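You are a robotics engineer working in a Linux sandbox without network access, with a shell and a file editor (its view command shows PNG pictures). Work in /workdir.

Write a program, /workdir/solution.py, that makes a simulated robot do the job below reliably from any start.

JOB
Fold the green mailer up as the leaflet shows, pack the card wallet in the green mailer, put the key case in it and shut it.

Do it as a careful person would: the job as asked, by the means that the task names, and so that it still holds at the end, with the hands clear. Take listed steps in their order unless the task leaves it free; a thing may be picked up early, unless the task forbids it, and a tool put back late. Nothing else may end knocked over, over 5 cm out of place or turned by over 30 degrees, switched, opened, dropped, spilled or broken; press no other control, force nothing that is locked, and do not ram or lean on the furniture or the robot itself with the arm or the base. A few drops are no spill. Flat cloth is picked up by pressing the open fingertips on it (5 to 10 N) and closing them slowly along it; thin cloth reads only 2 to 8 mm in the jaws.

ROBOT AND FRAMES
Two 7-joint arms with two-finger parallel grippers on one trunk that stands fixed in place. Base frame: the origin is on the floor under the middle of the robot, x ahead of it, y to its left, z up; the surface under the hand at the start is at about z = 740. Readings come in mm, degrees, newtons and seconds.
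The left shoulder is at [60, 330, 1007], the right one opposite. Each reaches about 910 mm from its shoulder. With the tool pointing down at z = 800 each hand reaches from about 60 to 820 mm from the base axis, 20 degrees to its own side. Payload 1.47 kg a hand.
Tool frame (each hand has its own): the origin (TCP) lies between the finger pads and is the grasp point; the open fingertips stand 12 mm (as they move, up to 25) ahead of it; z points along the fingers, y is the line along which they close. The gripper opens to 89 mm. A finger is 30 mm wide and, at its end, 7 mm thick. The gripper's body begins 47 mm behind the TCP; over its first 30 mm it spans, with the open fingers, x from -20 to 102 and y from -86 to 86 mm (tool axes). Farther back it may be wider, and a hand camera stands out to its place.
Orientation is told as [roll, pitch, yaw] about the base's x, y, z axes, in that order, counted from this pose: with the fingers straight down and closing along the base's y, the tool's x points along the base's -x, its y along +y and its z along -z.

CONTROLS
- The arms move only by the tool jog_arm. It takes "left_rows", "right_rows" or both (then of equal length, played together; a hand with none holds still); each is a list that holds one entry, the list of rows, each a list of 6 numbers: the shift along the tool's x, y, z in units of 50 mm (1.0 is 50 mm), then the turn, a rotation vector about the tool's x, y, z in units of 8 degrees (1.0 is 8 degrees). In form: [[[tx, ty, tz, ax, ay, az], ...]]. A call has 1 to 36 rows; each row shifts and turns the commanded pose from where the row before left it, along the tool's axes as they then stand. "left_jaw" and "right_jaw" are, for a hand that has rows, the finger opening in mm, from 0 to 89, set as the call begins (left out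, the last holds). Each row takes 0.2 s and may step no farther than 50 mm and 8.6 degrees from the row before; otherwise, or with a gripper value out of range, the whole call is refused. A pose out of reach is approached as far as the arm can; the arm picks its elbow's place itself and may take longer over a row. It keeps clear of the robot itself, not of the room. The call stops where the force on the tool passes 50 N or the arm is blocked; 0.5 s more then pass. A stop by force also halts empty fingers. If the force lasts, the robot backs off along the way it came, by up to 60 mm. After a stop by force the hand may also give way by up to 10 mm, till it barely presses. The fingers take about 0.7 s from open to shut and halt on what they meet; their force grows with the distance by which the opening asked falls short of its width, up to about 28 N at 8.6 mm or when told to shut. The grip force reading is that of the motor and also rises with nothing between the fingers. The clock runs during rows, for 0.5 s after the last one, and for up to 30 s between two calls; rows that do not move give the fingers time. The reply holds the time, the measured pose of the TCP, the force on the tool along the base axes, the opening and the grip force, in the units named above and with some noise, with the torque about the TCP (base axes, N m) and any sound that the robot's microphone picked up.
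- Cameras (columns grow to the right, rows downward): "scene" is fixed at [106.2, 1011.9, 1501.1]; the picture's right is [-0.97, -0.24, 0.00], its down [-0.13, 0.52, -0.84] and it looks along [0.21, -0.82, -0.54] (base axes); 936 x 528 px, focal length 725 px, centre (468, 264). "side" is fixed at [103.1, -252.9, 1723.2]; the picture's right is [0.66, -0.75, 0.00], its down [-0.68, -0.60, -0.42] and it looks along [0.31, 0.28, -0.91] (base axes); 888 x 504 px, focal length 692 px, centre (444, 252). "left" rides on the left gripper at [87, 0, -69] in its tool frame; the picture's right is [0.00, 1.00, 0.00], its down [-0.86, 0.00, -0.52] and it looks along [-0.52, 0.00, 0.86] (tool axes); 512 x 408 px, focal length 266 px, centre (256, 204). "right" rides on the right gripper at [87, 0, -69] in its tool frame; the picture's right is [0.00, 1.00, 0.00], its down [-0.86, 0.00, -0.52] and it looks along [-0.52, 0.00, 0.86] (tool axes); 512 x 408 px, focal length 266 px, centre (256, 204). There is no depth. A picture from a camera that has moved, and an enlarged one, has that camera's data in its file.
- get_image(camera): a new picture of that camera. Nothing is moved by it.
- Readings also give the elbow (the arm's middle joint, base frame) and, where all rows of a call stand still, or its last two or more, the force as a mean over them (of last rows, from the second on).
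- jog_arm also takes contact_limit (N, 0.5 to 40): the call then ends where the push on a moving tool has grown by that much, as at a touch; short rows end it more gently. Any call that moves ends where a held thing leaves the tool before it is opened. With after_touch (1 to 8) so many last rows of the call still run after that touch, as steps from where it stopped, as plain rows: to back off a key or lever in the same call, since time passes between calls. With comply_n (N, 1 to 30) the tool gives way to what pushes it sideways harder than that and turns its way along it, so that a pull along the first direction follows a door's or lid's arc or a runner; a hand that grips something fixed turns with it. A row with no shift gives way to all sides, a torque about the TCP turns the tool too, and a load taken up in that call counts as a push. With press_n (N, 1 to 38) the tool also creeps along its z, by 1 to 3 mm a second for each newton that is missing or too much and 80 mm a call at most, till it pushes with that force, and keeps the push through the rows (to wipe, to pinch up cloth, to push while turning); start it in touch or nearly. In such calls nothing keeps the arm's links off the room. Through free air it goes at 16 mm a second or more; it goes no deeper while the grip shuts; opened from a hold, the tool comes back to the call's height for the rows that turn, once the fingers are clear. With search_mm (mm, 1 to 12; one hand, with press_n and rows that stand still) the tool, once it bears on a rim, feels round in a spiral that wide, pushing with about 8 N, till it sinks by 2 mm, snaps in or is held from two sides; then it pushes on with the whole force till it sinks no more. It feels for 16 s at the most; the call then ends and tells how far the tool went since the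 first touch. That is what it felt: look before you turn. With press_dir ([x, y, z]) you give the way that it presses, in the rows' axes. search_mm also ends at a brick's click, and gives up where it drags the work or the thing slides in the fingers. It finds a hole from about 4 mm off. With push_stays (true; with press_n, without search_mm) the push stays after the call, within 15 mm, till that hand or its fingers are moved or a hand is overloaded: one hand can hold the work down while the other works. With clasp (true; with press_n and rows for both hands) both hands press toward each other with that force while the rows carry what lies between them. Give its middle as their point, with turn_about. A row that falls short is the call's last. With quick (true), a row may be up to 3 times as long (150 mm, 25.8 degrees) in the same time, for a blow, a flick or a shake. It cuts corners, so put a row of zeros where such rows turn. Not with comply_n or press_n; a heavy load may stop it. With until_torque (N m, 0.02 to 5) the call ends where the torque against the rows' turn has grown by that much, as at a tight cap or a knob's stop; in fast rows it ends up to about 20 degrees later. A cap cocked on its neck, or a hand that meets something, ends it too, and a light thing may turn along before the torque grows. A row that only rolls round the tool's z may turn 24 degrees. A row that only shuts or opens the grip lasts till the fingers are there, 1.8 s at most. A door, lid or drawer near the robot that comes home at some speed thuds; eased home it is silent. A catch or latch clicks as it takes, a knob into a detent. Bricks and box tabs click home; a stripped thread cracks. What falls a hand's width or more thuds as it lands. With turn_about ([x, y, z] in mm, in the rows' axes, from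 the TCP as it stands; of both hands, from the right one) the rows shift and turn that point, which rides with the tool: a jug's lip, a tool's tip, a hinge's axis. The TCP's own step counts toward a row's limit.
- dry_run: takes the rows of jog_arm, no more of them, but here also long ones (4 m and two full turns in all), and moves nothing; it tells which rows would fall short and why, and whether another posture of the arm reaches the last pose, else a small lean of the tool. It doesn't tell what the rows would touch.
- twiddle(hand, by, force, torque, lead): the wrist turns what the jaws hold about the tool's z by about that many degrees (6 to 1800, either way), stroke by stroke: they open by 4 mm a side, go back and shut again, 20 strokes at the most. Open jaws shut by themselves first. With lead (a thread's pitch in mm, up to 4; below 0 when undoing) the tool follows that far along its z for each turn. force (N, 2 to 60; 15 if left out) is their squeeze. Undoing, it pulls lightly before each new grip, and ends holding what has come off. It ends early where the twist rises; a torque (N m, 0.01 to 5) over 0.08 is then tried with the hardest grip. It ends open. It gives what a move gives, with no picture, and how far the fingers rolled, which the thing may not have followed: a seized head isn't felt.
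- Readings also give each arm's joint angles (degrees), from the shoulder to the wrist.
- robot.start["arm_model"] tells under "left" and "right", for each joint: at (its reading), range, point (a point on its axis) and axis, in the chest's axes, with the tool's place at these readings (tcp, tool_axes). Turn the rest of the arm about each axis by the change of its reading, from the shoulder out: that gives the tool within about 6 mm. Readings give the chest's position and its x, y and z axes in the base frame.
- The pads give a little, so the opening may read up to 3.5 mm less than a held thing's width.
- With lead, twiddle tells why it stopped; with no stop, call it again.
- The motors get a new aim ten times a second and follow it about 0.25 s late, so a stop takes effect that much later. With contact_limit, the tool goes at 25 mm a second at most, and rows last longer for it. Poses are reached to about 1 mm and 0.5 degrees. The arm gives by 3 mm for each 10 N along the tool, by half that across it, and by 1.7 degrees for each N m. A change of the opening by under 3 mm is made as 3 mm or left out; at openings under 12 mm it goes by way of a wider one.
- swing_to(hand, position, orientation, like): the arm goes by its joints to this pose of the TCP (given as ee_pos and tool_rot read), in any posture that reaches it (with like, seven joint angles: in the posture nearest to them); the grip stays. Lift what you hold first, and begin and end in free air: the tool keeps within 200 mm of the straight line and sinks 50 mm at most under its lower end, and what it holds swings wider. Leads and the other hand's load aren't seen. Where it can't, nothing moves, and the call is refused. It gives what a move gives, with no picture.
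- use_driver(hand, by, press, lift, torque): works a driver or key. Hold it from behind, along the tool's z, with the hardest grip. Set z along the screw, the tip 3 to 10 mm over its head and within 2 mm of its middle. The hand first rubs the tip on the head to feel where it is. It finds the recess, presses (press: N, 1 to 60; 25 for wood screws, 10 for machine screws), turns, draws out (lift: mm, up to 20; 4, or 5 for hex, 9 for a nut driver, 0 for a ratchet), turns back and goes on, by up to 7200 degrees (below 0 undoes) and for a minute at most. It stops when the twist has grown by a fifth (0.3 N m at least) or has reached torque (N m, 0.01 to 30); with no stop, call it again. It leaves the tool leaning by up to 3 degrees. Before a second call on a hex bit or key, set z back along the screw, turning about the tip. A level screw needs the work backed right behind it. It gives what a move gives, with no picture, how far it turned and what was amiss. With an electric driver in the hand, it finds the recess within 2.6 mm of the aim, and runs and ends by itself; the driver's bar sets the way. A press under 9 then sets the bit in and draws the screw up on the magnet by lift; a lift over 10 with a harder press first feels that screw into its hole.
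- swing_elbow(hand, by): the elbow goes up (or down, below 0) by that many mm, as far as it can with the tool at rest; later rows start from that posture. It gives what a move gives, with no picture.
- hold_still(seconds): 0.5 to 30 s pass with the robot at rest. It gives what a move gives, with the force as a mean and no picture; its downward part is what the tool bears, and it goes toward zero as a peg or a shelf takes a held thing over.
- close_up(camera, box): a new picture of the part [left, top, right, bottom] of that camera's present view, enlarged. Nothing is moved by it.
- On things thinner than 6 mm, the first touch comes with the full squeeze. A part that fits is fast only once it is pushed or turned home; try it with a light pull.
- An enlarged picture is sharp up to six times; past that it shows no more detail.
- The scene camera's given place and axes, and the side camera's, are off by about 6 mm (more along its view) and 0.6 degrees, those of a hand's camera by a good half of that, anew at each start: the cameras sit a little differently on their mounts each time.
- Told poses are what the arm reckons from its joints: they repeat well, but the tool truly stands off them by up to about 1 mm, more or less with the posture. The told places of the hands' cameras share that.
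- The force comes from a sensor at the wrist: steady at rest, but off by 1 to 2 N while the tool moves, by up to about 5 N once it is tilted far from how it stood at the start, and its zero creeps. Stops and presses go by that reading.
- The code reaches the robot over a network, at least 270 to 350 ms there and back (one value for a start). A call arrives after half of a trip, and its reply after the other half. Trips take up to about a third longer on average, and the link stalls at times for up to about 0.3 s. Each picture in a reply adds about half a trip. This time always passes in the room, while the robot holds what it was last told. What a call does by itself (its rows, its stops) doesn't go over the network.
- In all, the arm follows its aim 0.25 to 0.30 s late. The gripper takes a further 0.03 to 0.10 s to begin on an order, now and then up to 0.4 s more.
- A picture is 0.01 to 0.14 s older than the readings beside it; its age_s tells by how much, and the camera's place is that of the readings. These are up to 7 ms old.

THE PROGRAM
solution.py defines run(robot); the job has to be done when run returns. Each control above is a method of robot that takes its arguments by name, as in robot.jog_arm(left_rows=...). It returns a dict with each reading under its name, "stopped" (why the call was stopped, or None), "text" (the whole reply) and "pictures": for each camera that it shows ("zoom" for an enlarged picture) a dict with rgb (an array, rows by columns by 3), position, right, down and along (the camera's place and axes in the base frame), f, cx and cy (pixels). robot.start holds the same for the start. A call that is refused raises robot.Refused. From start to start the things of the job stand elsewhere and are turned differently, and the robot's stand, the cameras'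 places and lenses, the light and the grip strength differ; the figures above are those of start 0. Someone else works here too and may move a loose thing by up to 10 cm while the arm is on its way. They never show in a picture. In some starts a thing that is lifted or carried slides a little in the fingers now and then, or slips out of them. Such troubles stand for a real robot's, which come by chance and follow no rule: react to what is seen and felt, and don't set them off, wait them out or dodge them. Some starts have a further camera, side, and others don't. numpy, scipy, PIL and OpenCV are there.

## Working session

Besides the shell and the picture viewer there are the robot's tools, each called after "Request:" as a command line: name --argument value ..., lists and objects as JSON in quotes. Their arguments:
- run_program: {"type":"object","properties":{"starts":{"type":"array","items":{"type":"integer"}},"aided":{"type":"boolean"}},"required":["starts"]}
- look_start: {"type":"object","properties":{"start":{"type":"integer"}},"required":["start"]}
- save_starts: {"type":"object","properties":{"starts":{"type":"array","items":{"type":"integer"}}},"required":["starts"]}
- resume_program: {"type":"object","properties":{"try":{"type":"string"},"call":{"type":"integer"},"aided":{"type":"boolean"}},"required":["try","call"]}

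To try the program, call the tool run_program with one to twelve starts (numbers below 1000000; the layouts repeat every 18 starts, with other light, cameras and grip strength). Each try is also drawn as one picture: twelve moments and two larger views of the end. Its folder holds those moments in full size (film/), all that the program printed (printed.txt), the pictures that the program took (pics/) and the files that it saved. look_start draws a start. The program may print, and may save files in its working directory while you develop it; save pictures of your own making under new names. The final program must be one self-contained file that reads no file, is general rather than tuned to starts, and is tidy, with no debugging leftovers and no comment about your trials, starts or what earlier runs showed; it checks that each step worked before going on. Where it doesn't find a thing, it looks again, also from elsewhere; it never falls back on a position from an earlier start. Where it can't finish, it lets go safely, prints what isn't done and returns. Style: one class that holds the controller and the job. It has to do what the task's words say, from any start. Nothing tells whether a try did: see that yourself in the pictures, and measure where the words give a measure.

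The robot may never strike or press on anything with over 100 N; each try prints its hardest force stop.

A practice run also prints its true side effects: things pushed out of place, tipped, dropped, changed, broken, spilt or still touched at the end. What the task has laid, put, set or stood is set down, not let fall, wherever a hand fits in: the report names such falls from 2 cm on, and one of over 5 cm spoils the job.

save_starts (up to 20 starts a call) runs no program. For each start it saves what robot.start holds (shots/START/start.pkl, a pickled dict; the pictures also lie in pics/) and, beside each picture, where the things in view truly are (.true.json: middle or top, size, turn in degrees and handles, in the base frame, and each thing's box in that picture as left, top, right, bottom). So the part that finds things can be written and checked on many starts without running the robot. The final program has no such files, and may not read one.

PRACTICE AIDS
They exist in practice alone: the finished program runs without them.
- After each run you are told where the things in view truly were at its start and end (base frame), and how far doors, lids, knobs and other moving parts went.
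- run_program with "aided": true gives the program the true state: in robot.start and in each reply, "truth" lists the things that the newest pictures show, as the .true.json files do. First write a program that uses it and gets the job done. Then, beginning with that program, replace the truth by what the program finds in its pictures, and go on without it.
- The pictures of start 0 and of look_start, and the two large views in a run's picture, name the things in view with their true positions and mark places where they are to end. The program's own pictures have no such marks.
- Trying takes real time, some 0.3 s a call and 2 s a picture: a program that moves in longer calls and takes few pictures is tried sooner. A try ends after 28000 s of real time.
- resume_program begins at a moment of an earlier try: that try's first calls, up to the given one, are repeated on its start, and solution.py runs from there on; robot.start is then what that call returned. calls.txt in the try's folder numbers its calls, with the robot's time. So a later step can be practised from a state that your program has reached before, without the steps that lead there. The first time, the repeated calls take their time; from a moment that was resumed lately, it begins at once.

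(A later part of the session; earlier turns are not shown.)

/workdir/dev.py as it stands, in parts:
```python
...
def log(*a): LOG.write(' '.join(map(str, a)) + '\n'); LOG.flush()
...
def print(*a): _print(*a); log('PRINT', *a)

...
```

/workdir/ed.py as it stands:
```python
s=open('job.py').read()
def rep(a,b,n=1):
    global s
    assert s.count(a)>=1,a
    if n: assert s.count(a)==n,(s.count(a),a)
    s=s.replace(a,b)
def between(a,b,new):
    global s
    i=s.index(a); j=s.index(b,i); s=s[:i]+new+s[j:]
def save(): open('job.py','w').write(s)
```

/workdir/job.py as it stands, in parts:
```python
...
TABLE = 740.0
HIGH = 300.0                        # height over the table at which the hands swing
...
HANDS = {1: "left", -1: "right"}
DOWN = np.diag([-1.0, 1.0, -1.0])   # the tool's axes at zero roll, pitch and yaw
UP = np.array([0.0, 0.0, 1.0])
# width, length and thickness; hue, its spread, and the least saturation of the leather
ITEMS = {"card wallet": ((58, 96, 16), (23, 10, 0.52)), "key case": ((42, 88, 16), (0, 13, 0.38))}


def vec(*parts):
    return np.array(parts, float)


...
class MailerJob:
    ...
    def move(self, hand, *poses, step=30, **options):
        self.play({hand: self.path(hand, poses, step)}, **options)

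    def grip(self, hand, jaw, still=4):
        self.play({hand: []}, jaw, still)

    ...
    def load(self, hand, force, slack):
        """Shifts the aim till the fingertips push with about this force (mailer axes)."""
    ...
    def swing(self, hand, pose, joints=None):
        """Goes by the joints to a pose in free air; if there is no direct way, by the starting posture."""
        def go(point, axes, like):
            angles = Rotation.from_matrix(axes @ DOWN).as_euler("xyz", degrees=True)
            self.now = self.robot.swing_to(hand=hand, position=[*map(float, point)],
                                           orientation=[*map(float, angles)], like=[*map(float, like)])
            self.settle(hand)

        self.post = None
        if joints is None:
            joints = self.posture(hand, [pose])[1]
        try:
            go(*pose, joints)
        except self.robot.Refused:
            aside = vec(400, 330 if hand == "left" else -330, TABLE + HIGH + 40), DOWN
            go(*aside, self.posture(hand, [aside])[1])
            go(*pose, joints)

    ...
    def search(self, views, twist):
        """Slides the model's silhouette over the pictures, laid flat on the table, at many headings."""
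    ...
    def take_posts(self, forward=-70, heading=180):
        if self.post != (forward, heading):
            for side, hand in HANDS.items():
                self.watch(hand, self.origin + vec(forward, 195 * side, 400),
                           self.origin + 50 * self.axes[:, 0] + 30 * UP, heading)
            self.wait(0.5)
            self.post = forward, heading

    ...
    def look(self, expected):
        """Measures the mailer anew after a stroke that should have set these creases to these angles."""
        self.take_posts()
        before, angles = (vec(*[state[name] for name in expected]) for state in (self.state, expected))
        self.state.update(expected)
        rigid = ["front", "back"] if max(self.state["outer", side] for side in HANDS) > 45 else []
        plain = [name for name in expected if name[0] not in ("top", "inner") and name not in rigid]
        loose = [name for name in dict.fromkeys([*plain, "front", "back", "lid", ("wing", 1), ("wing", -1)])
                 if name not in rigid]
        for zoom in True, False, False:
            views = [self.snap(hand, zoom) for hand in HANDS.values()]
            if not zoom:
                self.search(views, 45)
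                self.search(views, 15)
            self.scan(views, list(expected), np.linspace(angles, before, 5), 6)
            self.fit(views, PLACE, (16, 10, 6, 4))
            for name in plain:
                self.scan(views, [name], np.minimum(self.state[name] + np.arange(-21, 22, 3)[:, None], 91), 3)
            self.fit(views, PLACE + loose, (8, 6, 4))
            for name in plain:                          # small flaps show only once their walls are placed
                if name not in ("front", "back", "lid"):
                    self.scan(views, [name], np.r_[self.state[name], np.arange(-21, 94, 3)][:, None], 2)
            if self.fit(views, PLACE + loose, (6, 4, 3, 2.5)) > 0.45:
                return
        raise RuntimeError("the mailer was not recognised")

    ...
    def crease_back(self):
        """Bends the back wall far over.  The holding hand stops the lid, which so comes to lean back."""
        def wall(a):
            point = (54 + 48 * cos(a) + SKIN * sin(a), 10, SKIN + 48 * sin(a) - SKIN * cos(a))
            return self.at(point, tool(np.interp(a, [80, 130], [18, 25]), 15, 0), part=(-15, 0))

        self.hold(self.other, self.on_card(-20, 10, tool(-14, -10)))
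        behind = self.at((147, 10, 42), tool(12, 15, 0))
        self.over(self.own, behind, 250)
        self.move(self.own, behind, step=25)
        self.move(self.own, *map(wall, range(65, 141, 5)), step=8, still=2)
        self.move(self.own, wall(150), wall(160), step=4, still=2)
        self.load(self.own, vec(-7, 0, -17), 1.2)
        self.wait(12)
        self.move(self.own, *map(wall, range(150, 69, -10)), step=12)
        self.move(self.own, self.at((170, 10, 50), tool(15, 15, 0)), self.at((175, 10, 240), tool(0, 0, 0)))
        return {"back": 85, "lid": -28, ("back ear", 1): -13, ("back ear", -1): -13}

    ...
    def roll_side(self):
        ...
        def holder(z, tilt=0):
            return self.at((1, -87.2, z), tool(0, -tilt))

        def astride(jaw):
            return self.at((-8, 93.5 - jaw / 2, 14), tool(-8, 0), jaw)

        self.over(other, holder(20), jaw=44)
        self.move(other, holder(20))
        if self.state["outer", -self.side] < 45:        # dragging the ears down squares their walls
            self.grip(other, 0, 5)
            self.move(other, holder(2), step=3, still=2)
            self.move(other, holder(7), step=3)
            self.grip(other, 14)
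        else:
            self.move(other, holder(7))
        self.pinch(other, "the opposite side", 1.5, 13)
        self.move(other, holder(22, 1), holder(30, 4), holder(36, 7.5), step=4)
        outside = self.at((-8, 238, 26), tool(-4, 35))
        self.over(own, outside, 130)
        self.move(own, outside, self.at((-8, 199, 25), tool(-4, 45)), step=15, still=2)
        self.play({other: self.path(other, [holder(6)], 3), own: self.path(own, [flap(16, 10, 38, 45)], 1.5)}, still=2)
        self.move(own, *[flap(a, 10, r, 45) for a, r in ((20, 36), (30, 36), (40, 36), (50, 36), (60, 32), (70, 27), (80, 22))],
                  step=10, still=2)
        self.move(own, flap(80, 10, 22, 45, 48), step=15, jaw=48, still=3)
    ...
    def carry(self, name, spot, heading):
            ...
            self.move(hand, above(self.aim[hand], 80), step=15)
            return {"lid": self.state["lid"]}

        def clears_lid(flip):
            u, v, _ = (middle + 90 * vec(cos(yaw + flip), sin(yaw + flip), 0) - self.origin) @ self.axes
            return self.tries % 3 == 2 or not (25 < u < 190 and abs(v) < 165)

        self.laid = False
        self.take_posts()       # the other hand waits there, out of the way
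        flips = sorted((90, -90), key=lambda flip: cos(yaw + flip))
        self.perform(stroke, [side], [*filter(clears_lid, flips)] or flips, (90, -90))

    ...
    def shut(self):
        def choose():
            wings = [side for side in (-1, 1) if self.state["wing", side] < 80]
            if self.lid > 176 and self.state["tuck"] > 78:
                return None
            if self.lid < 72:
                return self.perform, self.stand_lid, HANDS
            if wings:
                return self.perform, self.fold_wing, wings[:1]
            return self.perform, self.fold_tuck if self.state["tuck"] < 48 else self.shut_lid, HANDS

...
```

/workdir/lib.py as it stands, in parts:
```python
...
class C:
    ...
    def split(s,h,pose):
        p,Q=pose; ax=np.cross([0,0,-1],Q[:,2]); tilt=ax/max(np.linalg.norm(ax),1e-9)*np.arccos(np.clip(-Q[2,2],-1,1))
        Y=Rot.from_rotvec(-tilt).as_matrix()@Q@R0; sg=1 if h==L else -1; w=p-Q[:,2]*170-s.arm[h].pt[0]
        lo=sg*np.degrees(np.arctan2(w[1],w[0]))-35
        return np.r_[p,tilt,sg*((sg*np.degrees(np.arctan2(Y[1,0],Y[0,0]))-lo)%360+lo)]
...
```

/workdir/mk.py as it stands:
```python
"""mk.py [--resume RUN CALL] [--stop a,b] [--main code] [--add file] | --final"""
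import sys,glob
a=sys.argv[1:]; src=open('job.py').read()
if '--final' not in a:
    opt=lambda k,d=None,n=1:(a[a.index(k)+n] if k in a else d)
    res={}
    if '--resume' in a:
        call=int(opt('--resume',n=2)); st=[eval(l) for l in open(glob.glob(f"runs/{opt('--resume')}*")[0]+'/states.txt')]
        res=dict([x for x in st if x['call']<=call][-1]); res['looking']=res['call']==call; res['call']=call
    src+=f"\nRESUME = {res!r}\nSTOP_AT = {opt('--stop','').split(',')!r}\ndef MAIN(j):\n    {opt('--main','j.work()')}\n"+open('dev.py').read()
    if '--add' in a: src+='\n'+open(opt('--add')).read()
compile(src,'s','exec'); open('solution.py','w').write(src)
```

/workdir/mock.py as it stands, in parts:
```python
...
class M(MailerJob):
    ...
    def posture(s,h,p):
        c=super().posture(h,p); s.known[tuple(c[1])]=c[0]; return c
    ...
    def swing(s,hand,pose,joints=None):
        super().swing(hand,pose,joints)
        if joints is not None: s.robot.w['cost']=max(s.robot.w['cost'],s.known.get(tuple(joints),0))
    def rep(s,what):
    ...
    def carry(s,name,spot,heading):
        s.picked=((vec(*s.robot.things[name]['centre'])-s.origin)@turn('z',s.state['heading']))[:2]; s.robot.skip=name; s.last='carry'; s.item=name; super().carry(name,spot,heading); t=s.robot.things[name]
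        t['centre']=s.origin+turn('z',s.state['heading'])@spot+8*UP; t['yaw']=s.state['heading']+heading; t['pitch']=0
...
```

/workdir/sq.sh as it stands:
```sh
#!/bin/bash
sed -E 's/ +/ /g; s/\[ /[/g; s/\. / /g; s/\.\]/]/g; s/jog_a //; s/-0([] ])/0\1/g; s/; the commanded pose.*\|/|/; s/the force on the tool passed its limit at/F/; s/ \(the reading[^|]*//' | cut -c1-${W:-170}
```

```bash
cd /workdir && cat > t27.py <<'EOF'
import sys,re,glob
for d in sorted(sum((glob.glob('runs/'+a+'*') for a in sys.argv[1:]),[])):
    A={}; cur=''; out=d[5:8]+'/'+d.split('start')[1]; mx=0; done=False; k=0
    for l in open(d+'/log.txt'):
        if l.startswith('##'):
            if cur=='crease_back': out+=f" crease max{mx} minL{mn} f{ff} -> B{A.get('B')} L{A.get('L')};"
            cur=l.split()[1]; mx=0; mn=0; ff=''
            if cur=='roll_side' and not done: out+=f" pre F{A.get('F')} B{A.get('B')} L{A.get('L')}"; k=0
        if '|' in l and l[0].isdigit():
            for n,v in re.findall(r' ([A-Za-z]{1,3})(-?\d+)(?= |$)',l.split('|')[-1].rstrip()): A[n]=int(v)
            if cur=='crease_back':
                if A.get('B',0)>=mx and 'jog' in l:
                    m=re.search(r'F\[([^\]]*)\]',l); ff=','.join(x.rstrip('.') for x in m[1].split())
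                mx=max(mx,A.get('B',0)); mn=min(mn,A.get('L',0))
            if cur=='roll_side' and not done and 'jog' in l:
                k+=1
                if k==4: out+=f" drag F{A.get('F')} B{A.get('B')} "+re.search(r'F\[([^\]]*)\]',l)[1].split()[2]
                if k==7: out+=f" rest F{A.get('F')} B{A.get('B')}"
                if k==14: out+=f" top{max(A.get('lt',0),A.get('rt',0))} "+re.search(r'w\d+',l)[0]; done=True
    print(out)
EOF
python3 t27.py 057 064 061
```

```text
057/19 crease max151 minL-65 f7,3,16 -> B86 L-30; pre F80 B78 L-39 drag F92 B90 13. rest F88 B86 top99 w48
057/20 crease max150 minL-64 f6,1,18 -> B85 L-30; pre F81 B76 L-38 drag F92 B88 11. rest F90 B85 top97 w48
057/24 crease max144 minL-58 f6,0,17 -> B84 L-28; pre F80 B76 L-34 drag F92 B89 10. rest F88 B83 top69 w53
057/25 crease max145 minL-57 f6,1,16 -> B84 L-27; pre F80 B76 L-34 drag F92 B89 12. rest F88 B83 top92 w48
057/30 crease max147 minL-59 f6,1,17 -> B84 L-28; pre F80 B77 L-35 drag F92 B89 11. rest F88 B84 top92 w48
057/33 crease max146 minL-60 f7,-0,16 -> B84 L-28; pre F79 B76 L-35 drag F92 B89 12. rest F88 B84 top94 w48
057/36 crease max151 minL-64 f6,1,17 -> B86 L-30; pre F79 B78 L-37 drag F92 B90 11. rest F88 B86 top98 w48
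061/37 crease max152 minL-65 f7,0,17 -> B86 L-31; pre F79 B78 L-38 drag F92 B90 10. rest F88 B86 top5 w0
061/39 crease max149 minL-60 f7,2,17 -> B85 L-28; pre F79 B77 L-35 drag F92 B89 11. rest F88 B85 top6 w0
061/40 crease max152 minL-66 f7,2,17 -> B87 L-31; pre F81 B78 L-38 drag F92 B91 12. rest F88 B86 top5 w0
061/41 crease max146 minL-56 f7,-1,15 -> B84 L-27; pre F80 B76 L-32 drag F93 B90 14. rest F88 B84 top5 w0
061/44 crease max144 minL-59 f6,1,17 -> B84 L-28; pre F79 B76 L-35 drag F92 B90 9. rest F88 B84 top6 w0
061/45 crease max146 minL-57 f7,-1,16 -> B84 L-27; pre F80 B78 L-34 drag F93 B90 13. rest F88 B84 top7 w0
061/46 crease max144 minL-56 f7,1,17 -> B83 L-27; pre F80 B75 L-34 drag F93 B88 12. rest F88 B83 top5 w0
061/47 crease max145 minL-57 f6,0,16 -> B84 L-28; pre F81 B76 L-34 drag F92 B88 10. rest F88 B84 top5 w0
061/50 crease max147 minL-59 f6,2,17 -> B84 L-28;
061/52 crease max144 minL-59 f6,0,16 -> B83 L-28; pre F80 B77 L-34 drag F92 B89 12. rest F88 B83 top5 w0
061/53 crease max146 minL-59 f7,1,17 -> B84 L-27; pre F81 B77 L-34 drag F92 B88 13. rest F88 B83 top5 w0
064/44 crease max145 minL-60 f7,1,16 -> B83 L-27; pre F80 B75 L-33 drag F92 B90 10. rest F87 B83 top88 w48
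064/50
064/52 crease max145 minL-56 f6,0,16 -> B84 L-27; pre F80 B77 L-31 drag F92 B90 12. rest F87 B84 top93 w48
064/54 crease max151 minL-64 f6,2,19 -> B86 L-30; pre F79 B77 L-37 drag F92 B91 10. rest F88 B86 top99 w48
064/56 crease max151 minL-65 f6,2,17 -> B86 L-30; pre F80 B77 L-38 drag F92 B90 10. rest F88 B86 top98 w49
064/57 crease max146 minL-56 f6,-1,16 -> B84 L-28; pre F80 B76 L-31 drag F93 B89 16. rest F88 B84 top94 w48
064/60 crease max149 minL-62 f7,-0,16 -> B84 L-28; pre F80 B76 L-36 drag F93 B88 13. rest F88 B84 top95 w48
064/62 crease max145 minL-57 f7,1,16 -> B84 L-28; pre F80 B77 L-30 drag F92 B89 11. rest F88 B84 top92 w51
064/63 crease max145 minL-55 f6,2,17 -> B84 L-27; pre F79 B77 L-33 drag F93 B90 13. rest F88 B83 top90 w48
064/65 crease max144 minL-57 f6,0,17 -> B83 L-28; pre F79 B76 L-31 drag F92 B89 12. rest F88 B84 top91 w48
064/66 crease max151 minL-64 f6,2,18 -> B86 L-30; pre F79 B78 L-37 drag F92 B90 10. rest F88 B86 top99 w48
064/69 crease max150 minL-62 f7,1,17 -> B85 L-29; pre F79 B77 L-36 drag F92 B90 9. rest F88 B85 top98 w49
```

```bash
cd /workdir && for r in 064_start62 064_start44 064_start65 064_start54 064_start66 064_start69; do echo "--- $r"; awk '/^##/{s=($2=="crease_back")} s' runs/$r/log.txt | grep -vE "MOVED [ltp]|close t0|get_i t0|posture|swing" | sed -n '1p;5p;8,14p;18,19p' | W=150 ./sq.sh; done
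```

```text
--- 064_start62
## crease_back ([-1, 1],)
108 t318 l[-20.5 10.6 6.1]F[-1 -4 33]w0 |
111 t328 r[38 9.1 33.4]F[7 2 10]w0 | B130 L-32
112 t331 r[29.9 8.4 23.6]F[6 5 22]w0 | rbe-21 B145 lbe-21 L-55
113 t332 r[29.3 8.4 22.7]F[5 1 18]w0 | rbe-26 lbe-26 L-57
114 t334 r[28.8 8.6 22 ]F[7 1 16]w0 | rbe-28 lbe-28
115 hold_ t347 |
116 t350 r[86.3 9.7 41.5]F[1 0 0]w0 | rbe-14 B104 lbe-14 L-28
117 t353 r[175.2 9.8 241.1]F[0 0 0]w0 | B84
 spot card wallet left [592.3 237.3 748 ] y138 p0 err[3.3 0.3 0 ] 1
 spot key case left [338.6 -271.9 748 ] y150 p0 err[-0.4 -1.9 0 ] 0
--- 064_start44
## crease_back ([-1, 1],)
109 t305 l[-19.8 9.5 5.8]F[1 -2 32]w0 |
112 t316 r[38.4 10.4 34.3]F[6 1 10]w0 | B128 L-30
113 t318 r[30.1 9.3 23.6]F[6 3 20]w0 | rbe-18 lbe-18 B143 L-54
114 t320 r[29.4 9.1 22.6]F[6 2 17]w0 | rbe-23 lbe-23 B145 L-57
115 t322 r[29.1 9.1 22.2]F[7 1 16]w0 | rbe-26 lbe-26
116 hold_ t334 | rbe-28 lbe-28 L-60
117 t338 r[85.7 9.9 41.5]F[0 0 0]w0 | rbe-13 lbe-13 B104 L-27
118 t341 r[174.6 10.7 241.2]F[1 0 0]w0 | B83
 spot card wallet left [589.8 237.4 748 ] y138 p0 err[0.8 0.4 0 ] 1
 spot key case left [341.5 -274.5 748 ] y152 p0 err[2.5 -4.5 0 ] 2
--- 064_start65
## crease_back ([1, -1],)
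125 t340 r[-19.3 10.1 6 ]F[0 -1 31]w0 |
128 t349 l[38.9 9.8 33 ]F[7 3 9]w0 | B130 L-34
129 t352 l[31.7 9.1 23.6]F[6 5 21]w0 | rbe-20 lbe-20 B144 L-56
130 t353 l[31 9 22.6]F[7 2 17]w0 | rbe-25 lbe-25 L-57
131 t355 l[30.8 9 22.3]F[6 0 17]w0 | rbe-27 lbe-27
132 hold_ t368 |
133 t370 l[86.9 9.8 41.8]F[1 0 0]w0 | rbe-13 lbe-13 B104 L-28
134 t373 l[175 10.2 239.4]F[0 0 0]w0 | B83
 spot card wallet left [304 281.7 748 ] y128 p0 err[-4 -0.3 0 ] 1
 spot key case left [404.2 -262.9 748 ] y2 p0 err[4.2 -4.9 0 ] 0
--- 064_start54
## crease_back ([1, -1],)
109 t332 r[-21.3 11.1 5.7]F[2 -1 31]w0 |
112 t342 l[37.6 10.9 32.1]F[7 3 10]w0 | B131 L-34
113 t345 l[29.2 10.2 22.8]F[7 9 22]w0 | rbe-25 lbe-25 B146 L-58
114 t346 l[28.7 10.5 22 ]F[7 3 18]w0 | rbe-29 lbe-29
115 t348 l[28.3 10.5 21.3]F[6 2 19]w0 | rbe-33 lbe-33
116 hold_ t361 | rbe-45 lbe-45 B151 L-64
117 t364 l[86.6 11.5 41.4]F[1 0 1]w0 | rbe-23 lbe-23 B106 L-30
118 t367 l[174.9 11.2 239.8]F[1 -1 1]w0 | B86
 spot card wallet left [410 237.5 748 ] y119 p0 err[0 0.5 0 ] -0
 spot key case left [573 -319.9 748 ] y61 p0 err[4 -4.9 0 ] -0
--- 064_start66
## crease_back ([-1, 1],)
108 t313 l[-20.6 10.7 5.9]F[1 -2 32]w0 |
111 t323 r[37.7 9.6 33.2]F[7 2 8]w0 | B131 L-34
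112 t325 r[28.8 9.2 23.7]F[7 6 21]w0 | lbe-25 B146 rbe-25 L-56
113 t327 r[28 9.1 22.7]F[6 2 18]w0 | lbe-29 rbe-29 L-58
114 t328 r[27.5 9.5 21.8]F[6 2 18]w0 | lbe-33 rbe-33 L-60
115 hold_ t341 | lbe-46 B151 rbe-46 L-64
116 t344 r[86 10.3 41.7]F[0 0 0]w0 | lbe-24 B106 rbe-24 L-30
117 t347 r[174 10.4 239.9]F[0 0 0]w0 | B86
 spot card wallet left [461.8 238.9 748 ] y88 p0 err[-0.2 2.9 0 ] 1
 spot key case left [319.2 -261 748 ] y100 p0 err[3.2 -2 0 ] 1
--- 064_start69
## crease_back ([1, -1],)
110 t326 r[-21.3 11.4 5.8]F[0 -2 32]w0 |
113 t336 l[37.3 10.4 32.5]F[7 3 8]w0 | L-34 B131
114 t338 l[29.9 9.5 23.2]F[6 6 21]w0 | lbe-22 L-55 B145 rbe-22
115 t340 l[29 9.5 22 ]F[6 3 17]w0 | lbe-28 L-58 B147 rbe-28
116 t342 l[28.9 9.6 21.9]F[7 1 17]w0 |
117 hold_ t354 | lbe-41 L-62 B150 rbe-41
118 t357 l[85.6 10.9 41.9]F[1 0 0]w0 | lbe-21 L-29 B105 rbe-21
119 t360 l[174.3 10.8 240.6]F[0 0 0]w0 | B85
 spot card wallet left [447.1 219.3 748 ] y16 p0 err[1.1 1.3 0 ] -0
 spot key case left None
```

```bash
cd /workdir && grep -nE "click|lt[0-9]" runs/064_start62/log.txt | grep -v "^[0-9]*:==" | tail -8 | W=220 ./sq.sh; echo; grep -nE "click| lt[0-9]" runs/061_start53/log.txt | grep -v "^[0-9]*:==" | tail -8 | W=220 ./sq.sh; grep -h "changed by as much" runs/064_start62/log.txt | head -1; ls runs/064_start62; cat runs/064_start62/printed.txt
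```

```text
359:311 t937 l[-7.9 84.1 13 ]F[0 0 0]w20 STOP stopped in row 4 (left hand): the held thing left the tool| li98 lt71
373:## click_side ([1],)
386:## click_side ([1],)
413:## click_side ([1],)
426:PRINT the left wall stands, but not both of its tabs were heard to click
496:## click_side ([-1],)
500:431 t1224 r[-7.6 84 61.4]F[-7 4 21]w0 TXT heard: click, click | ri88 rt93 B87
572:482 t1348 l[-21 99.9 56.9]F[-2 0 19]w24 TXT heard: click, click | B89 li98 lt81 F89

431:269 t813 l[-5.7 71.1 32.8]F[1 -1 4]w51 | li45 lt86 lo90
435:273 t820 l[-7.1 83.5 14.2]F[0 -3 0]w21 | li85 lt82
436:274 t822 l[-6.9 87.3 14.1]F[0 -2 1]w10 | li109 lt69
438:276 t826 l[-6.2 87.9 14.1]F[0 0 0]w24 | li107 lt72
448:## click_side ([1],)
452:288 t853 l[-7.8 84.8 61.7]F[-5 3 19]w0 TXT heard: click, click | li98 lt81
490:320 t923 r[-8.1 87.5 13.9]F[0 0 0]w24 TXT heard: click, click | rt80 ri99
500:## click_side ([-1],)
448 jog_a t1262 l[ 0.4  0.2 11.8]F[-0.  0. -0.]w53 STOP stopped in row 10 (left hand): the force on the tool changed by as much as was asked; the  |
calls.txt
film
film.png
joints.txt
log.txt
pics
printed.txt
solution.py
states.txt
the left wall stands, but not both of its tabs were heard to click
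done: the mailer is folded, packed and shut
```

```bash
cd /workdir && cat > /tmp/e.py <<'EOF'
exec(open('ed.py').read())
rep("self.load(self.own, vec(-7, 0, -17), 1.2)","self.load(self.own, vec(-7.5, 0, -19.5), 1.2)")
rep('''("back ear", 1): -13, ("back ear", -1): -13}''','''("back ear", 1): -22, ("back ear", -1): -22}''')
rep("np.arange(-21, 94, 3)","np.arange(-30, 94, 3)")
rep('''            self.move(other, holder(2), step=3, still=2)
            self.move(other, holder(7), step=3)
            self.grip(other, 14)
        else:
            self.move(other, holder(7))
''','''            self.move(other, holder(1), step=2, contact_limit=8)
            self.grip(other, 14)
        self.move(other, holder(7), still=1)
''')
rep("if self.lid > 176 and","if self.lid > 168 and")
rep('''            aside = vec(400, 330 if hand == "left" else -330, TABLE + HIGH + 40), DOWN
            go(*aside, self.posture(hand, [aside])[1])
''','''            go(*ASIDE[hand], self.posture(hand, [ASIDE[hand]])[1])
''')
rep('''UP = np.array([0.0, 0.0, 1.0])
''','''UP = np.array([0.0, 0.0, 1.0])
# where a hand is out of the other one's way
ASIDE = {hand: (np.array([400, 330 * side, TABLE + HIGH + 40]), DOWN) for side, hand in HANDS.items()}
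''')
rep('''        self.take_posts()       # the other hand waits there, out of the way
''','''        self.swing(HANDS[-side], ASIDE[HANDS[-side]])
''')
save()
EOF
python3 /tmp/e.py
cat mock.py | head -60; time python3 mock.py 0 13 2>&1 | tail -12 | cut -c1-200
```

```text
import pickle,json,sys,time,inspect
import numpy as np
from scipy.spatial import cKDTree
G={}; exec(open('chk.py').read(),G); gripper=G['gripper']
exec(open('job.py').read())
np.set_printoptions(precision=0,suppress=True,linewidth=200)
LAY=json.load(open('layouts.json'))
_C={}
def cloud(w):
    w=int(round(w/10)*10)
    if w not in _C: _C[w]=np.vstack(list(gripper(min(w,89)).values()))[::5]
    return _C[w]
class Refused(Exception): pass
class Rob:
    Refused=Refused
    def __init__(s,k):
        s.start=pickle.load(open(f'shots/{k}/start.pkl','rb')); s.r=dict(s.start); s.r.pop('pictures'); s.t=0; s.calls=0; s.reset()
    def reset(s): s.w=dict(room=99,miss=0,hands=999,arms=999,thing=(999,''),card=(999,),cost=0,sing=0,fold=0,plate=0)
    def out(s,h):
        j=s.j; tcp,fr,pts,_=j.chain(h,np.array([s.r[h+'_joint angles']]))
        s.r[h+'_ee_pos']=s.cmd[h][0]; s.r[h+'_tool_rot']=Rotation.from_matrix(s.cmd[h][1]@DOWN).as_euler('xyz',degrees=True)
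        s.pts[h]=np.vstack([np.linspace(pts[0,3],pts[0,5],8),np.linspace(pts[0,5],pts[0,6],3),np.linspace(pts[0,6],tcp[0]-130*fr[0,:,2],3)])
    def check(s):
        X={h:cloud(s.r[h+'_width'])@s.cmd[h][1].T+s.cmd[h][0] for h in s.cmd}
        if np.linalg.norm(s.cmd['left'][0]-s.cmd['right'][0])<330: s.w['hands']=min(s.w['hands'],cKDTree(X['left']).query(X['right'],distance_upper_bound=60)[0].min())
        s.w['arms']=min(s.w['arms'],np.linalg.norm(s.pts['left'][:,None]-s.pts['right'],axis=2).min())
        for n,t in s.things.items():
            if n==s.skip: continue
            for h in X:
                Y=np.abs((X[h]-t['centre'])@turn('z',t['yaw']))-np.array(t['size'])/2
                d=np.linalg.norm(Y.clip(0),axis=1).min()
                if d<s.w['thing'][0]: s.w['thing']=(d,n)
        if getattr(s.j,'last','')=='stroke' and s.skip and s.j.state['back']>45:
            j=s.j; g=np.argwhere(j.chart[::16,::16]>0); num=j.chart[::16,::16][tuple(g.T)]-1; ax,sh=j.frames({**j.state,'lid':-36})
            P=np.einsum('nij,nj->ni',ax[num],np.c_[g*4-300,np.zeros(len(g))])+sh[num]; d=cKDTree(X[j.own]).query(P,distance_upper_bound=40)[0]
            if d.min()<s.w['card'][0]: s.w['card']=(d.min(),list(PANELS)[num[d.argmin()]],((s.cmd[j.own][0]-j.origin)@j.axes).round())
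    def step(s,h):
        q,m=s.j.follow(h,np.array([s.r[h+'_joint angles']]),s.cmd[h],6); lo,hi=np.transpose(s.start['arm_model'][h]['range'])
        s.r[h+'_joint angles']=q[0]; room=np.minimum(q[0]-lo,hi-q[0])
        if room.min()<s.w['room']: s.w['room']=room.min(); s.w['joint']=h[0]+str(room.argmin()+1)+'@'+str([f.lineno for f in inspect.stack(0) if f.filename=='<string>' and f.function not in('play','hold','perform','move','over','press','pin','pursue','work','bend','fold_tray','shut','pack','fold_back','shift','swing','<lambda>')][:1])
        s.w['miss']=max(s.w['miss'],m[0]*200); s.out(h); st=np.array(s.j.strain(h,q))[:,0]; s.w['sing']=max(s.w['sing'],st[0]); s.w['fold']=max(s.w['fold'],st[2]); s.w['plate']=max(s.w['plate'],st[4])
    def jog_arm(s,**k):
        s.calls+=1; hs=[h for h in s.cmd if h+'_rows' in k]; n=len(k[hs[0]+'_rows'][0]); assert 1<=n<=36 and all(len(k[h+'_rows'][0])==n for h in hs); s.t+=.2*n+.9
        for h in hs:
            if h+'_jaw' in k: assert 0<=k[h+'_jaw']<=89; s.r[h+'_width']=k[h+'_jaw']
        for i in range(n):
            moved=False
            for h in hs:
                row=np.array(k[h+'_rows'][0][i]); assert np.linalg.norm(row[:3])<=1.0001 and np.linalg.norm(row[3:])*8<=8.6,row
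                if np.abs(row).max()<1e-9: continue
                p,Q=s.cmd[h]; s.cmd[h]=(p+Q@row[:3]*50,Q@spin(np.radians(row[3:]*8))); s.step(h); moved=True
            if moved: s.check()
        return dict(s.r,text='heard: click',stopped=None)
    def swing_to(s,hand,position,orientation,like):
        s.calls+=1; s.t+=3; s.cmd[hand]=(np.array(position),turn('xyz',orientation)@DOWN); s.r[hand+'_joint angles']=like; s.step(hand); s.check()
        return dict(s.r)
    def hold_still(s,seconds): s.calls+=1; s.t+=seconds; return dict(s.r)
class M(MailerJob):
    def __init__(s,r,k):
        super().__init__(r); r.j=s; r.cmd=dict(s.aim); r.pts={}; [r.out(h) for h in r.cmd]; s.L=LAY[str(k)]; s.k=k
done: the mailer is folded, packed and shut
done: the mailer is folded, packed and shut
0 t1053 calls377 cpu19 | slide+1: ->[453. -26.  -2.] | stroke+1: at[-52. 261.] | stroke-1: at[ 126. -285.]
13 t1021 calls366 cpu18 | stroke+1: at[207. 256.] | stroke-1: at[ 135. -227.]
real	0m19.841s
user	0m37.367s
sys	0m0.304s
```

```bash
cd /workdir && sed -i 's/self.move(other, holder(1), step=2, contact_limit=8)/self.move(other, holder(-2), step=2, contact_limit=8)/' job.py && python3 mk.py
```

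```text
(no output)
```

Request:
run_program --starts '[62,50,56,71]' --aided true

```text
start 62: the program ran to its end; ended at 1026 s after 346 calls; force stops 1, the hardest at 50 N; side effects: none; picture: runs/065_start62/film.png
truly, at the start (base frame, mm): green mailer middle [338.0, -3.0, 741.0], turned -102.0 degrees; card wallet middle [589.0, 237.0, 748.0], turned 137.0 degrees; green mailer inside top [342.0, -4.0, 743.0], turned -102.0 degrees; key case middle [339.0, -270.0, 748.0], turned -30.0 degrees; wedge middle [330.0, 668.0, 775.0], turned -90.0 degrees; stitching pony base middle [485.0, 655.0, 761.0], turned -90.0 degrees; needle case middle [330.0, 718.0, 778.0], turned -90.0 degrees; reel pin middle [330.0, 766.0, 785.0], turned -90.0 degrees; leather washer middle [378.0, 585.0, 757.0], turned -90.0 degrees; pin rack middle [330.0, 740.0, 752.0], turned -90.0 degrees; green mailer right back ear middle [395.0, -129.0, 741.0], turned to 0.0 degrees (shut 90.0, open 0.0); green mailer right lid wing middle [478.0, -136.0, 741.0], turned to 0.0 degrees (shut 90.0, open 0.0); beeswax block middle [380.0, 513.0, 752.0], turned -102.0 degrees; green mailer right inner wall middle [299.0, -183.0, 741.0], turned to 0.0 degrees (shut 90.0, open 0.0); green mailer right wall top middle [306.0, -152.0, 741.0], turned to 0.0 degrees (shut 90.0, open 0.0); green mailer right outer wall middle [313.0, -121.0, 741.0], turned to -0.0 degrees (shut 90.0, open 0.0)
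truly, at the end (base frame, mm): green mailer middle [443.0, -1.0, 741.0], turned -93.0 degrees; card wallet middle [589.0, 237.0, 748.0], turned 137.0 degrees; green mailer inside top [447.0, -1.0, 743.0], turned -93.0 degrees; key case middle [339.0, -270.0, 748.0], turned -30.0 degrees; green mailer right lid wing middle [537.0, -106.0, 836.0], turned to -1.4 degrees (shut 90.0, open 0.0); green mailer left lid wing middle [551.0, 94.0, 832.0], turned to -16.3 degrees (shut 90.0, open 0.0); green mailer tuck flap middle [596.0, -9.0, 891.0], turned to 1.0 degrees (shut 90.0, open 0.0); green mailer left inner wall middle [448.0, 101.0, 804.0], turned to 72.0 degrees (shut 90.0, open 0.0); green mailer left wall top middle [450.0, 127.0, 790.0], turned to 35.1 degrees (shut 90.0, open 0.0); green mailer lid middle [541.0, -6.0, 836.0], turned to -38.4 degrees (shut 90.0, open 0.0); green mailer right back ear middle [472.0, -90.0, 772.0], turned to 89.1 degrees (shut 90.0, open 0.0); green mailer left back ear middle [481.0, 85.0, 772.0], turned to 88.6 degrees (shut 90.0, open 0.0); green mailer left front ear middle [414.0, 89.0, 772.0], turned to 88.5 degrees (shut 90.0, open 0.0); green mailer right front ear middle [405.0, -87.0, 772.0], turned to 89.5 degrees (shut 90.0, open 0.0); green mailer left outer wall middle [449.0, 108.0, 764.0], turned to 50.8 degrees (shut 90.0, open 0.0); green mailer right wall top middle [435.0, -153.0, 742.0], turned to -0.0 degrees (shut 90.0, open 0.0)
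truly, parts that move: green mailer right back ear turns from 90 (shut) to 0 (open) degrees: 0 at the start, -50 to 149.8 on the way, 89.1 at the end; green mailer right lid wing turns from 90 (shut) to 0 (open) degrees: 0 at the start, -13 to 13.5 on the way, -1.4 at the end; green mailer right inner wall turns from 90 (shut) to 0 (open) degrees: 0 at the start, 0 to 0 on the way, -0 at the end; green mailer right wall top turns from 90 (shut) to 0 (open) degrees: 0 at the start, 0 to 0 on the way, -0 at the end; green mailer right outer wall turns from 90 (shut) to 0 (open) degrees: -0 at the start, -0 to 0.8 on the way, 0.7 at the end; green mailer back wall turns from 90 (shut) to 0 (open) degrees: -0 at the start, -0 to 152.3 on the way, 83 at the end; green mailer left back ear turns from 90 (shut) to 0 (open) degrees: 0 at the start, -50 to 150.7 on the way, 88.6 at the end; green mailer lid turns from 90 (shut) to 0 (open) degrees: -0 at the start, -66.9 to 43 on the way, -38.4 at the end
while trying to fold the ears in: stopped in row 5 (right hand): the force on the tool passed its limit at 50 N (the readings are from after the stop); the commanded pose is now the measured one
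could not roll a side wall over and click it home; not done: the side walls, packing the card wallet and the key case, shutting the mailer

start 50: the program ran to its end; ended at 976 s after 333 calls; force stops 0; side effects: none; picture: runs/065_start50/film.png
truly, at the start (base frame, mm): green mailer middle [418.0, -25.0, 741.0], turned -103.0 degrees; card wallet middle [575.0, 175.0, 748.0], turned 4.0 degrees; green mailer inside top [422.0, -26.0, 743.0], turned -103.0 degrees; key case middle [648.0, -266.0, 748.0], turned -94.0 degrees; green mailer left inner wall middle [459.0, 154.0, 741.0], turned to 0.0 degrees (shut 90.0, open 0.0); green mailer left wall top middle [452.0, 123.0, 741.0], turned to 0.0 degrees (shut 90.0, open 0.0); green mailer left outer wall middle [445.0, 92.0, 741.0], turned to -0.0 degrees (shut 90.0, open 0.0); green mailer left front ear middle [363.0, 101.0, 741.0], turned to -0.0 degrees (shut 90.0, open 0.0); green mailer left back ear middle [522.0, 65.0, 741.0], turned to 0.0 degrees (shut 90.0, open 0.0); pin knob middle [430.0, 328.0, 749.0], turned 90.0 degrees; leather jaw cover middle [515.0, 325.0, 751.0], turned -102.0 degrees; green mailer front wall middle [337.0, -7.0, 741.0], turned to 0.0 degrees (shut 90.0, open 0.0); green mailer right lid wing middle [556.0, -160.0, 741.0], turned to 0.0 degrees (shut 90.0, open 0.0); green mailer left lid wing middle [601.0, 36.0, 741.0], turned to 0.0 degrees (shut 90.0, open 0.0); green mailer back wall middle [499.0, -44.0, 741.0], turned to -0.0 degrees (shut 90.0, open 0.0); thread reel middle [610.0, 315.0, 764.0], turned -90.0 degrees
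truly, at the end (base frame, mm): green mailer middle [429.0, -18.0, 741.0], turned -88.0 degrees; card wallet middle [575.0, 175.0, 748.0], turned 4.0 degrees; green mailer inside top [433.0, -18.0, 743.0], turned -88.0 degrees; key case middle [648.0, -266.0, 748.0], turned -94.0 degrees; green mailer left lid wing middle [522.0, 86.0, 838.0], turned to -2.7 degrees (shut 90.0, open 0.0); green mailer right lid wing middle [528.0, -116.0, 839.0], turned to -1.4 degrees (shut 90.0, open 0.0); green mailer tuck flap middle [575.0, -14.0, 897.0], turned to 0.9 degrees (shut 90.0, open 0.0); green mailer right inner wall middle [432.0, -120.0, 806.0], turned to 72.5 degrees (shut 90.0, open 0.0); green mailer right wall top middle [433.0, -145.0, 790.0], turned to 30.2 degrees (shut 90.0, open 0.0); green mailer lid middle [524.0, -15.0, 839.0], turned to -35.0 degrees (shut 90.0, open 0.0); green mailer left back ear middle [460.0, 71.0, 772.0], turned to 89.1 degrees (shut 90.0, open 0.0); green mailer right back ear middle [465.0, -105.0, 772.0], turned to 87.1 degrees (shut 90.0, open 0.0); green mailer right front ear middle [399.0, -106.0, 771.0], turned to 89.3 degrees (shut 90.0, open 0.0); green mailer left front ear middle [394.0, 69.0, 771.0], turned to 89.5 degrees (shut 90.0, open 0.0); green mailer right outer wall middle [432.0, -127.0, 764.0], turned to 51.5 degrees (shut 90.0, open 0.0); green mailer left wall top middle [425.0, 135.0, 742.0], turned to 0.1 degrees (shut 90.0, open 0.0)
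truly, parts that move: green mailer left inner wall turns from 90 (shut) to 0 (open) degrees: 0 at the start, 0 to 0.4 on the way, 0.2 at the end; green mailer left wall top turns from 90 (shut) to 0 (open) degrees: 0 at the start, -0.3 to 0.1 on the way, 0.1 at the end; green mailer left outer wall turns from 90 (shut) to 0 (open) degrees: -0 at the start, -0 to 1 on the way, 0.4 at the end; green mailer left front ear turns from 90 (shut) to 0 (open) degrees: -0 at the start, -27.5 to 153.7 on the way, 89.5 at the end; green mailer left back ear turns from 90 (shut) to 0 (open) degrees: 0 at the start, -41.9 to 149.7 on the way, 89.1 at the end; green mailer front wall turns from 90 (shut) to 0 (open) degrees: 0 at the start, 0 to 146.2 on the way, 84.8 at the end; green mailer right lid wing turns from 90 (shut) to 0 (open) degrees: 0 at the start, -7.8 to 14 on the way, -1.4 at the end; green mailer left lid wing turns from 90 (shut) to 0 (open) degrees: 0 at the start, -4.8 to 0 on the way, -2.7 at the end
could not roll a side wall over and click it home; not done: the side walls, packing the card wallet and the key case, shutting the mailer

start 56: the program ran to its end; ended at 968 s after 335 calls; force stops 0; side effects: none; picture: runs/065_start56/film.png
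truly, at the start (base frame, mm): green mailer middle [367.0, 10.0, 741.0], turned -123.0 degrees; card wallet middle [290.0, 297.0, 748.0], turned -24.0 degrees; green mailer inside top [371.0, 8.0, 743.0], turned -123.0 degrees; key case middle [307.0, -258.0, 748.0], turned 104.0 degrees; green mailer right lid wing middle [452.0, -164.0, 741.0], turned to 0.0 degrees (shut 90.0, open 0.0); green mailer right back ear middle [376.0, -127.0, 741.0], turned to 0.0 degrees (shut 90.0, open 0.0); green mailer lid middle [506.0, -78.0, 741.0], turned to -0.0 degrees (shut 90.0, open 0.0); green mailer back wall middle [438.0, -35.0, 741.0], turned to -0.0 degrees (shut 90.0, open 0.0); green mailer tuck flap middle [571.0, -120.0, 741.0], turned to -0.0 degrees (shut 90.0, open 0.0); green mailer right outer wall middle [303.0, -91.0, 741.0], turned to -0.0 degrees (shut 90.0, open 0.0); green mailer right wall top middle [285.0, -118.0, 741.0], turned to 0.0 degrees (shut 90.0, open 0.0); green mailer right inner wall middle [268.0, -145.0, 741.0], turned to 0.0 degrees (shut 90.0, open 0.0); green mailer left wall top middle [450.0, 138.0, 741.0], turned to 0.0 degrees (shut 90.0, open 0.0); green mailer left inner wall middle [467.0, 165.0, 741.0], turned to 0.0 degrees (shut 90.0, open 0.0); green mailer left outer wall middle [432.0, 111.0, 741.0], turned to -0.0 degrees (shut 90.0, open 0.0); green mailer left lid wing middle [561.0, 6.0, 741.0], turned to 0.0 degrees (shut 90.0, open 0.0)
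truly, at the end (base frame, mm): green mailer middle [452.0, -4.0, 741.0], turned -88.0 degrees; card wallet middle [290.0, 297.0, 748.0], turned -24.0 degrees; green mailer inside top [456.0, -4.0, 743.0], turned -88.0 degrees; key case middle [307.0, -258.0, 748.0], turned 104.0 degrees; green mailer left lid wing middle [548.0, 100.0, 836.0], turned to -4.0 degrees (shut 90.0, open 0.0); green mailer right lid wing middle [555.0, -101.0, 835.0], turned to -5.1 degrees (shut 90.0, open 0.0); green mailer right inner wall middle [455.0, -106.0, 805.0], turned to 72.2 degrees (shut 90.0, open 0.0); green mailer tuck flap middle [604.0, 1.0, 891.0], turned to 1.0 degrees (shut 90.0, open 0.0); green mailer right wall top middle [456.0, -132.0, 790.0], turned to 32.9 degrees (shut 90.0, open 0.0); green mailer lid middle [550.0, 0.0, 836.0], turned to -38.0 degrees (shut 90.0, open 0.0); green mailer left back ear middle [482.0, 85.0, 772.0], turned to 88.7 degrees (shut 90.0, open 0.0); green mailer right back ear middle [488.0, -91.0, 772.0], turned to 87.5 degrees (shut 90.0, open 0.0); green mailer right front ear middle [421.0, -93.0, 772.0], turned to 87.9 degrees (shut 90.0, open 0.0); green mailer left front ear middle [415.0, 83.0, 772.0], turned to 89.4 degrees (shut 90.0, open 0.0); green mailer right outer wall middle [455.0, -113.0, 764.0], turned to 50.7 degrees (shut 90.0, open 0.0); green mailer left wall top middle [446.0, 148.0, 742.0], turned to 0.2 degrees (shut 90.0, open 0.0)
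truly, parts that move: green mailer right lid wing turns from 90 (shut) to 0 (open) degrees: 0 at the start, -12.1 to 12.6 on the way, -5.1 at the end; green mailer right back ear turns from 90 (shut) to 0 (open) degrees: 0 at the start, -51.2 to 147.1 on the way, 87.5 at the end; green mailer lid turns from 90 (shut) to 0 (open) degrees: -0 at the start, -66.2 to 48.7 on the way, -38 at the end; green mailer back wall turns from 90 (shut) to 0 (open) degrees: -0 at the start, -0 to 152.7 on the way, 83 at the end; green mailer tuck flap turns from 90 (shut) to 0 (open) degrees: -0 at the start, -0 to 1.9 on the way, 1 at the end; green mailer right outer wall turns from 90 (shut) to 0 (open) degrees: -0 at the start, -0 to 90.4 on the way, 50.7 at the end; green mailer right wall top turns from 90 (shut) to 0 (open) degrees: 0 at the start, 0 to 67.2 on the way, 32.9 at the end; green mailer right inner wall turns from 90 (shut) to 0 (open) degrees: 0 at the start, 0 to 120.9 on the way, 72.2 at the end
could not roll a side wall over and click it home; not done: the side walls, packing the card wallet and the key case, shutting the mailer

start 71: the program ran to its end; ended at 1070 s after 369 calls; force stops 0; side effects: none; picture: runs/065_start71/film.png
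truly, at the start (base frame, mm): green mailer middle [478.0, 4.0, 741.0], turned -53.0 degrees; card wallet middle [590.0, 270.0, 748.0], turned 20.0 degrees; green mailer inside top [481.0, 7.0, 743.0], turned -53.0 degrees; key case middle [545.0, -246.0, 748.0], turned 28.0 degrees; green mailer left inner wall middle [367.0, 151.0, 741.0], turned to 0.0 degrees (shut 90.0, open 0.0); green mailer left wall top middle [386.0, 126.0, 741.0], turned to 0.0 degrees (shut 90.0, open 0.0); green mailer left back ear middle [476.0, 142.0, 741.0], turned to 0.0 degrees (shut 90.0, open 0.0); green mailer left outer wall middle [405.0, 100.0, 741.0], turned to -0.0 degrees (shut 90.0, open 0.0); green mailer right front ear middle [480.0, -134.0, 741.0], turned to -0.0 degrees (shut 90.0, open 0.0); green mailer left lid wing middle [549.0, 184.0, 741.0], turned to 0.0 degrees (shut 90.0, open 0.0); pin knob middle [430.0, 378.0, 749.0], turned 90.0 degrees; green mailer front wall middle [412.0, -46.0, 741.0], turned to 0.0 degrees (shut 90.0, open 0.0); green mailer left front ear middle [346.0, 44.0, 741.0], turned to -0.0 degrees (shut 90.0, open 0.0); leather jaw cover middle [515.0, 375.0, 751.0], turned -102.0 degrees; green mailer right outer wall middle [550.0, -92.0, 741.0], turned to -0.0 degrees (shut 90.0, open 0.0); green mailer right wall top middle [570.0, -117.0, 741.0], turned to 0.0 degrees (shut 90.0, open 0.0)
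truly, at the end (base frame, mm): green mailer middle [452.0, -1.0, 741.0], turned -95.0 degrees; card wallet middle [591.0, 271.0, 748.0], turned 18.0 degrees; green mailer inside top [456.0, -1.0, 743.0], turned -95.0 degrees; key case middle [531.0, -258.0, 748.0], turned 52.0 degrees; green mailer right lid wing middle [539.0, -110.0, 838.0], turned to -1.4 degrees (shut 90.0, open 0.0); green mailer left lid wing middle [557.0, 91.0, 838.0], turned to 1.1 degrees (shut 90.0, open 0.0); green mailer tuck flap middle [600.0, -14.0, 895.0], turned to 1.0 degrees (shut 90.0, open 0.0); green mailer left inner wall middle [461.0, 102.0, 807.0], turned to 72.6 degrees (shut 90.0, open 0.0); green mailer left wall top middle [463.0, 127.0, 790.0], turned to 28.8 degrees (shut 90.0, open 0.0); green mailer lid middle [548.0, -9.0, 838.0], turned to -36.4 degrees (shut 90.0, open 0.0); green mailer right back ear middle [477.0, -91.0, 772.0], turned to 89.1 degrees (shut 90.0, open 0.0); green mailer left front ear middle [427.0, 90.0, 771.0], turned to 88.6 degrees (shut 90.0, open 0.0); green mailer left back ear middle [493.0, 85.0, 772.0], turned to 87.3 degrees (shut 90.0, open 0.0); green mailer right front ear middle [411.0, -85.0, 771.0], turned to 89.7 degrees (shut 90.0, open 0.0); green mailer left outer wall middle [462.0, 108.0, 764.0], turned to 51.2 degrees (shut 90.0, open 0.0); green mailer right wall top middle [438.0, -152.0, 742.0], turned to 0.3 degrees (shut 90.0, open 0.0)
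truly, parts that move: green mailer left inner wall turns from 90 (shut) to 0 (open) degrees: 0 at the start, 0 to 121.4 on the way, 72.6 at the end; green mailer left wall top turns from 90 (shut) to 0 (open) degrees: 0 at the start, 0 to 65 on the way, 28.8 at the end; green mailer left back ear turns from 90 (shut) to 0 (open) degrees: 0 at the start, -45.4 to 147 on the way, 87.3 at the end; green mailer left outer wall turns from 90 (shut) to 0 (open) degrees: -0 at the start, -0 to 91.1 on the way, 51.2 at the end; green mailer right front ear turns from 90 (shut) to 0 (open) degrees: -0 at the start, -27.4 to 152 on the way, 89.7 at the end; green mailer left lid wing turns from 90 (shut) to 0 (open) degrees: 0 at the start, -0.3 to 13.5 on the way, 1.1 at the end; green mailer front wall turns from 90 (shut) to 0 (open) degrees: 0 at the start, 0 to 146.1 on the way, 83.9 at the end; green mailer left front ear turns from 90 (shut) to 0 (open) degrees: -0 at the start, -27.4 to 153.2 on the way, 88.6 at the end
could not roll a side wall over and click it home; not done: the side walls, packing the card wallet and the key case, shutting the mailer
```

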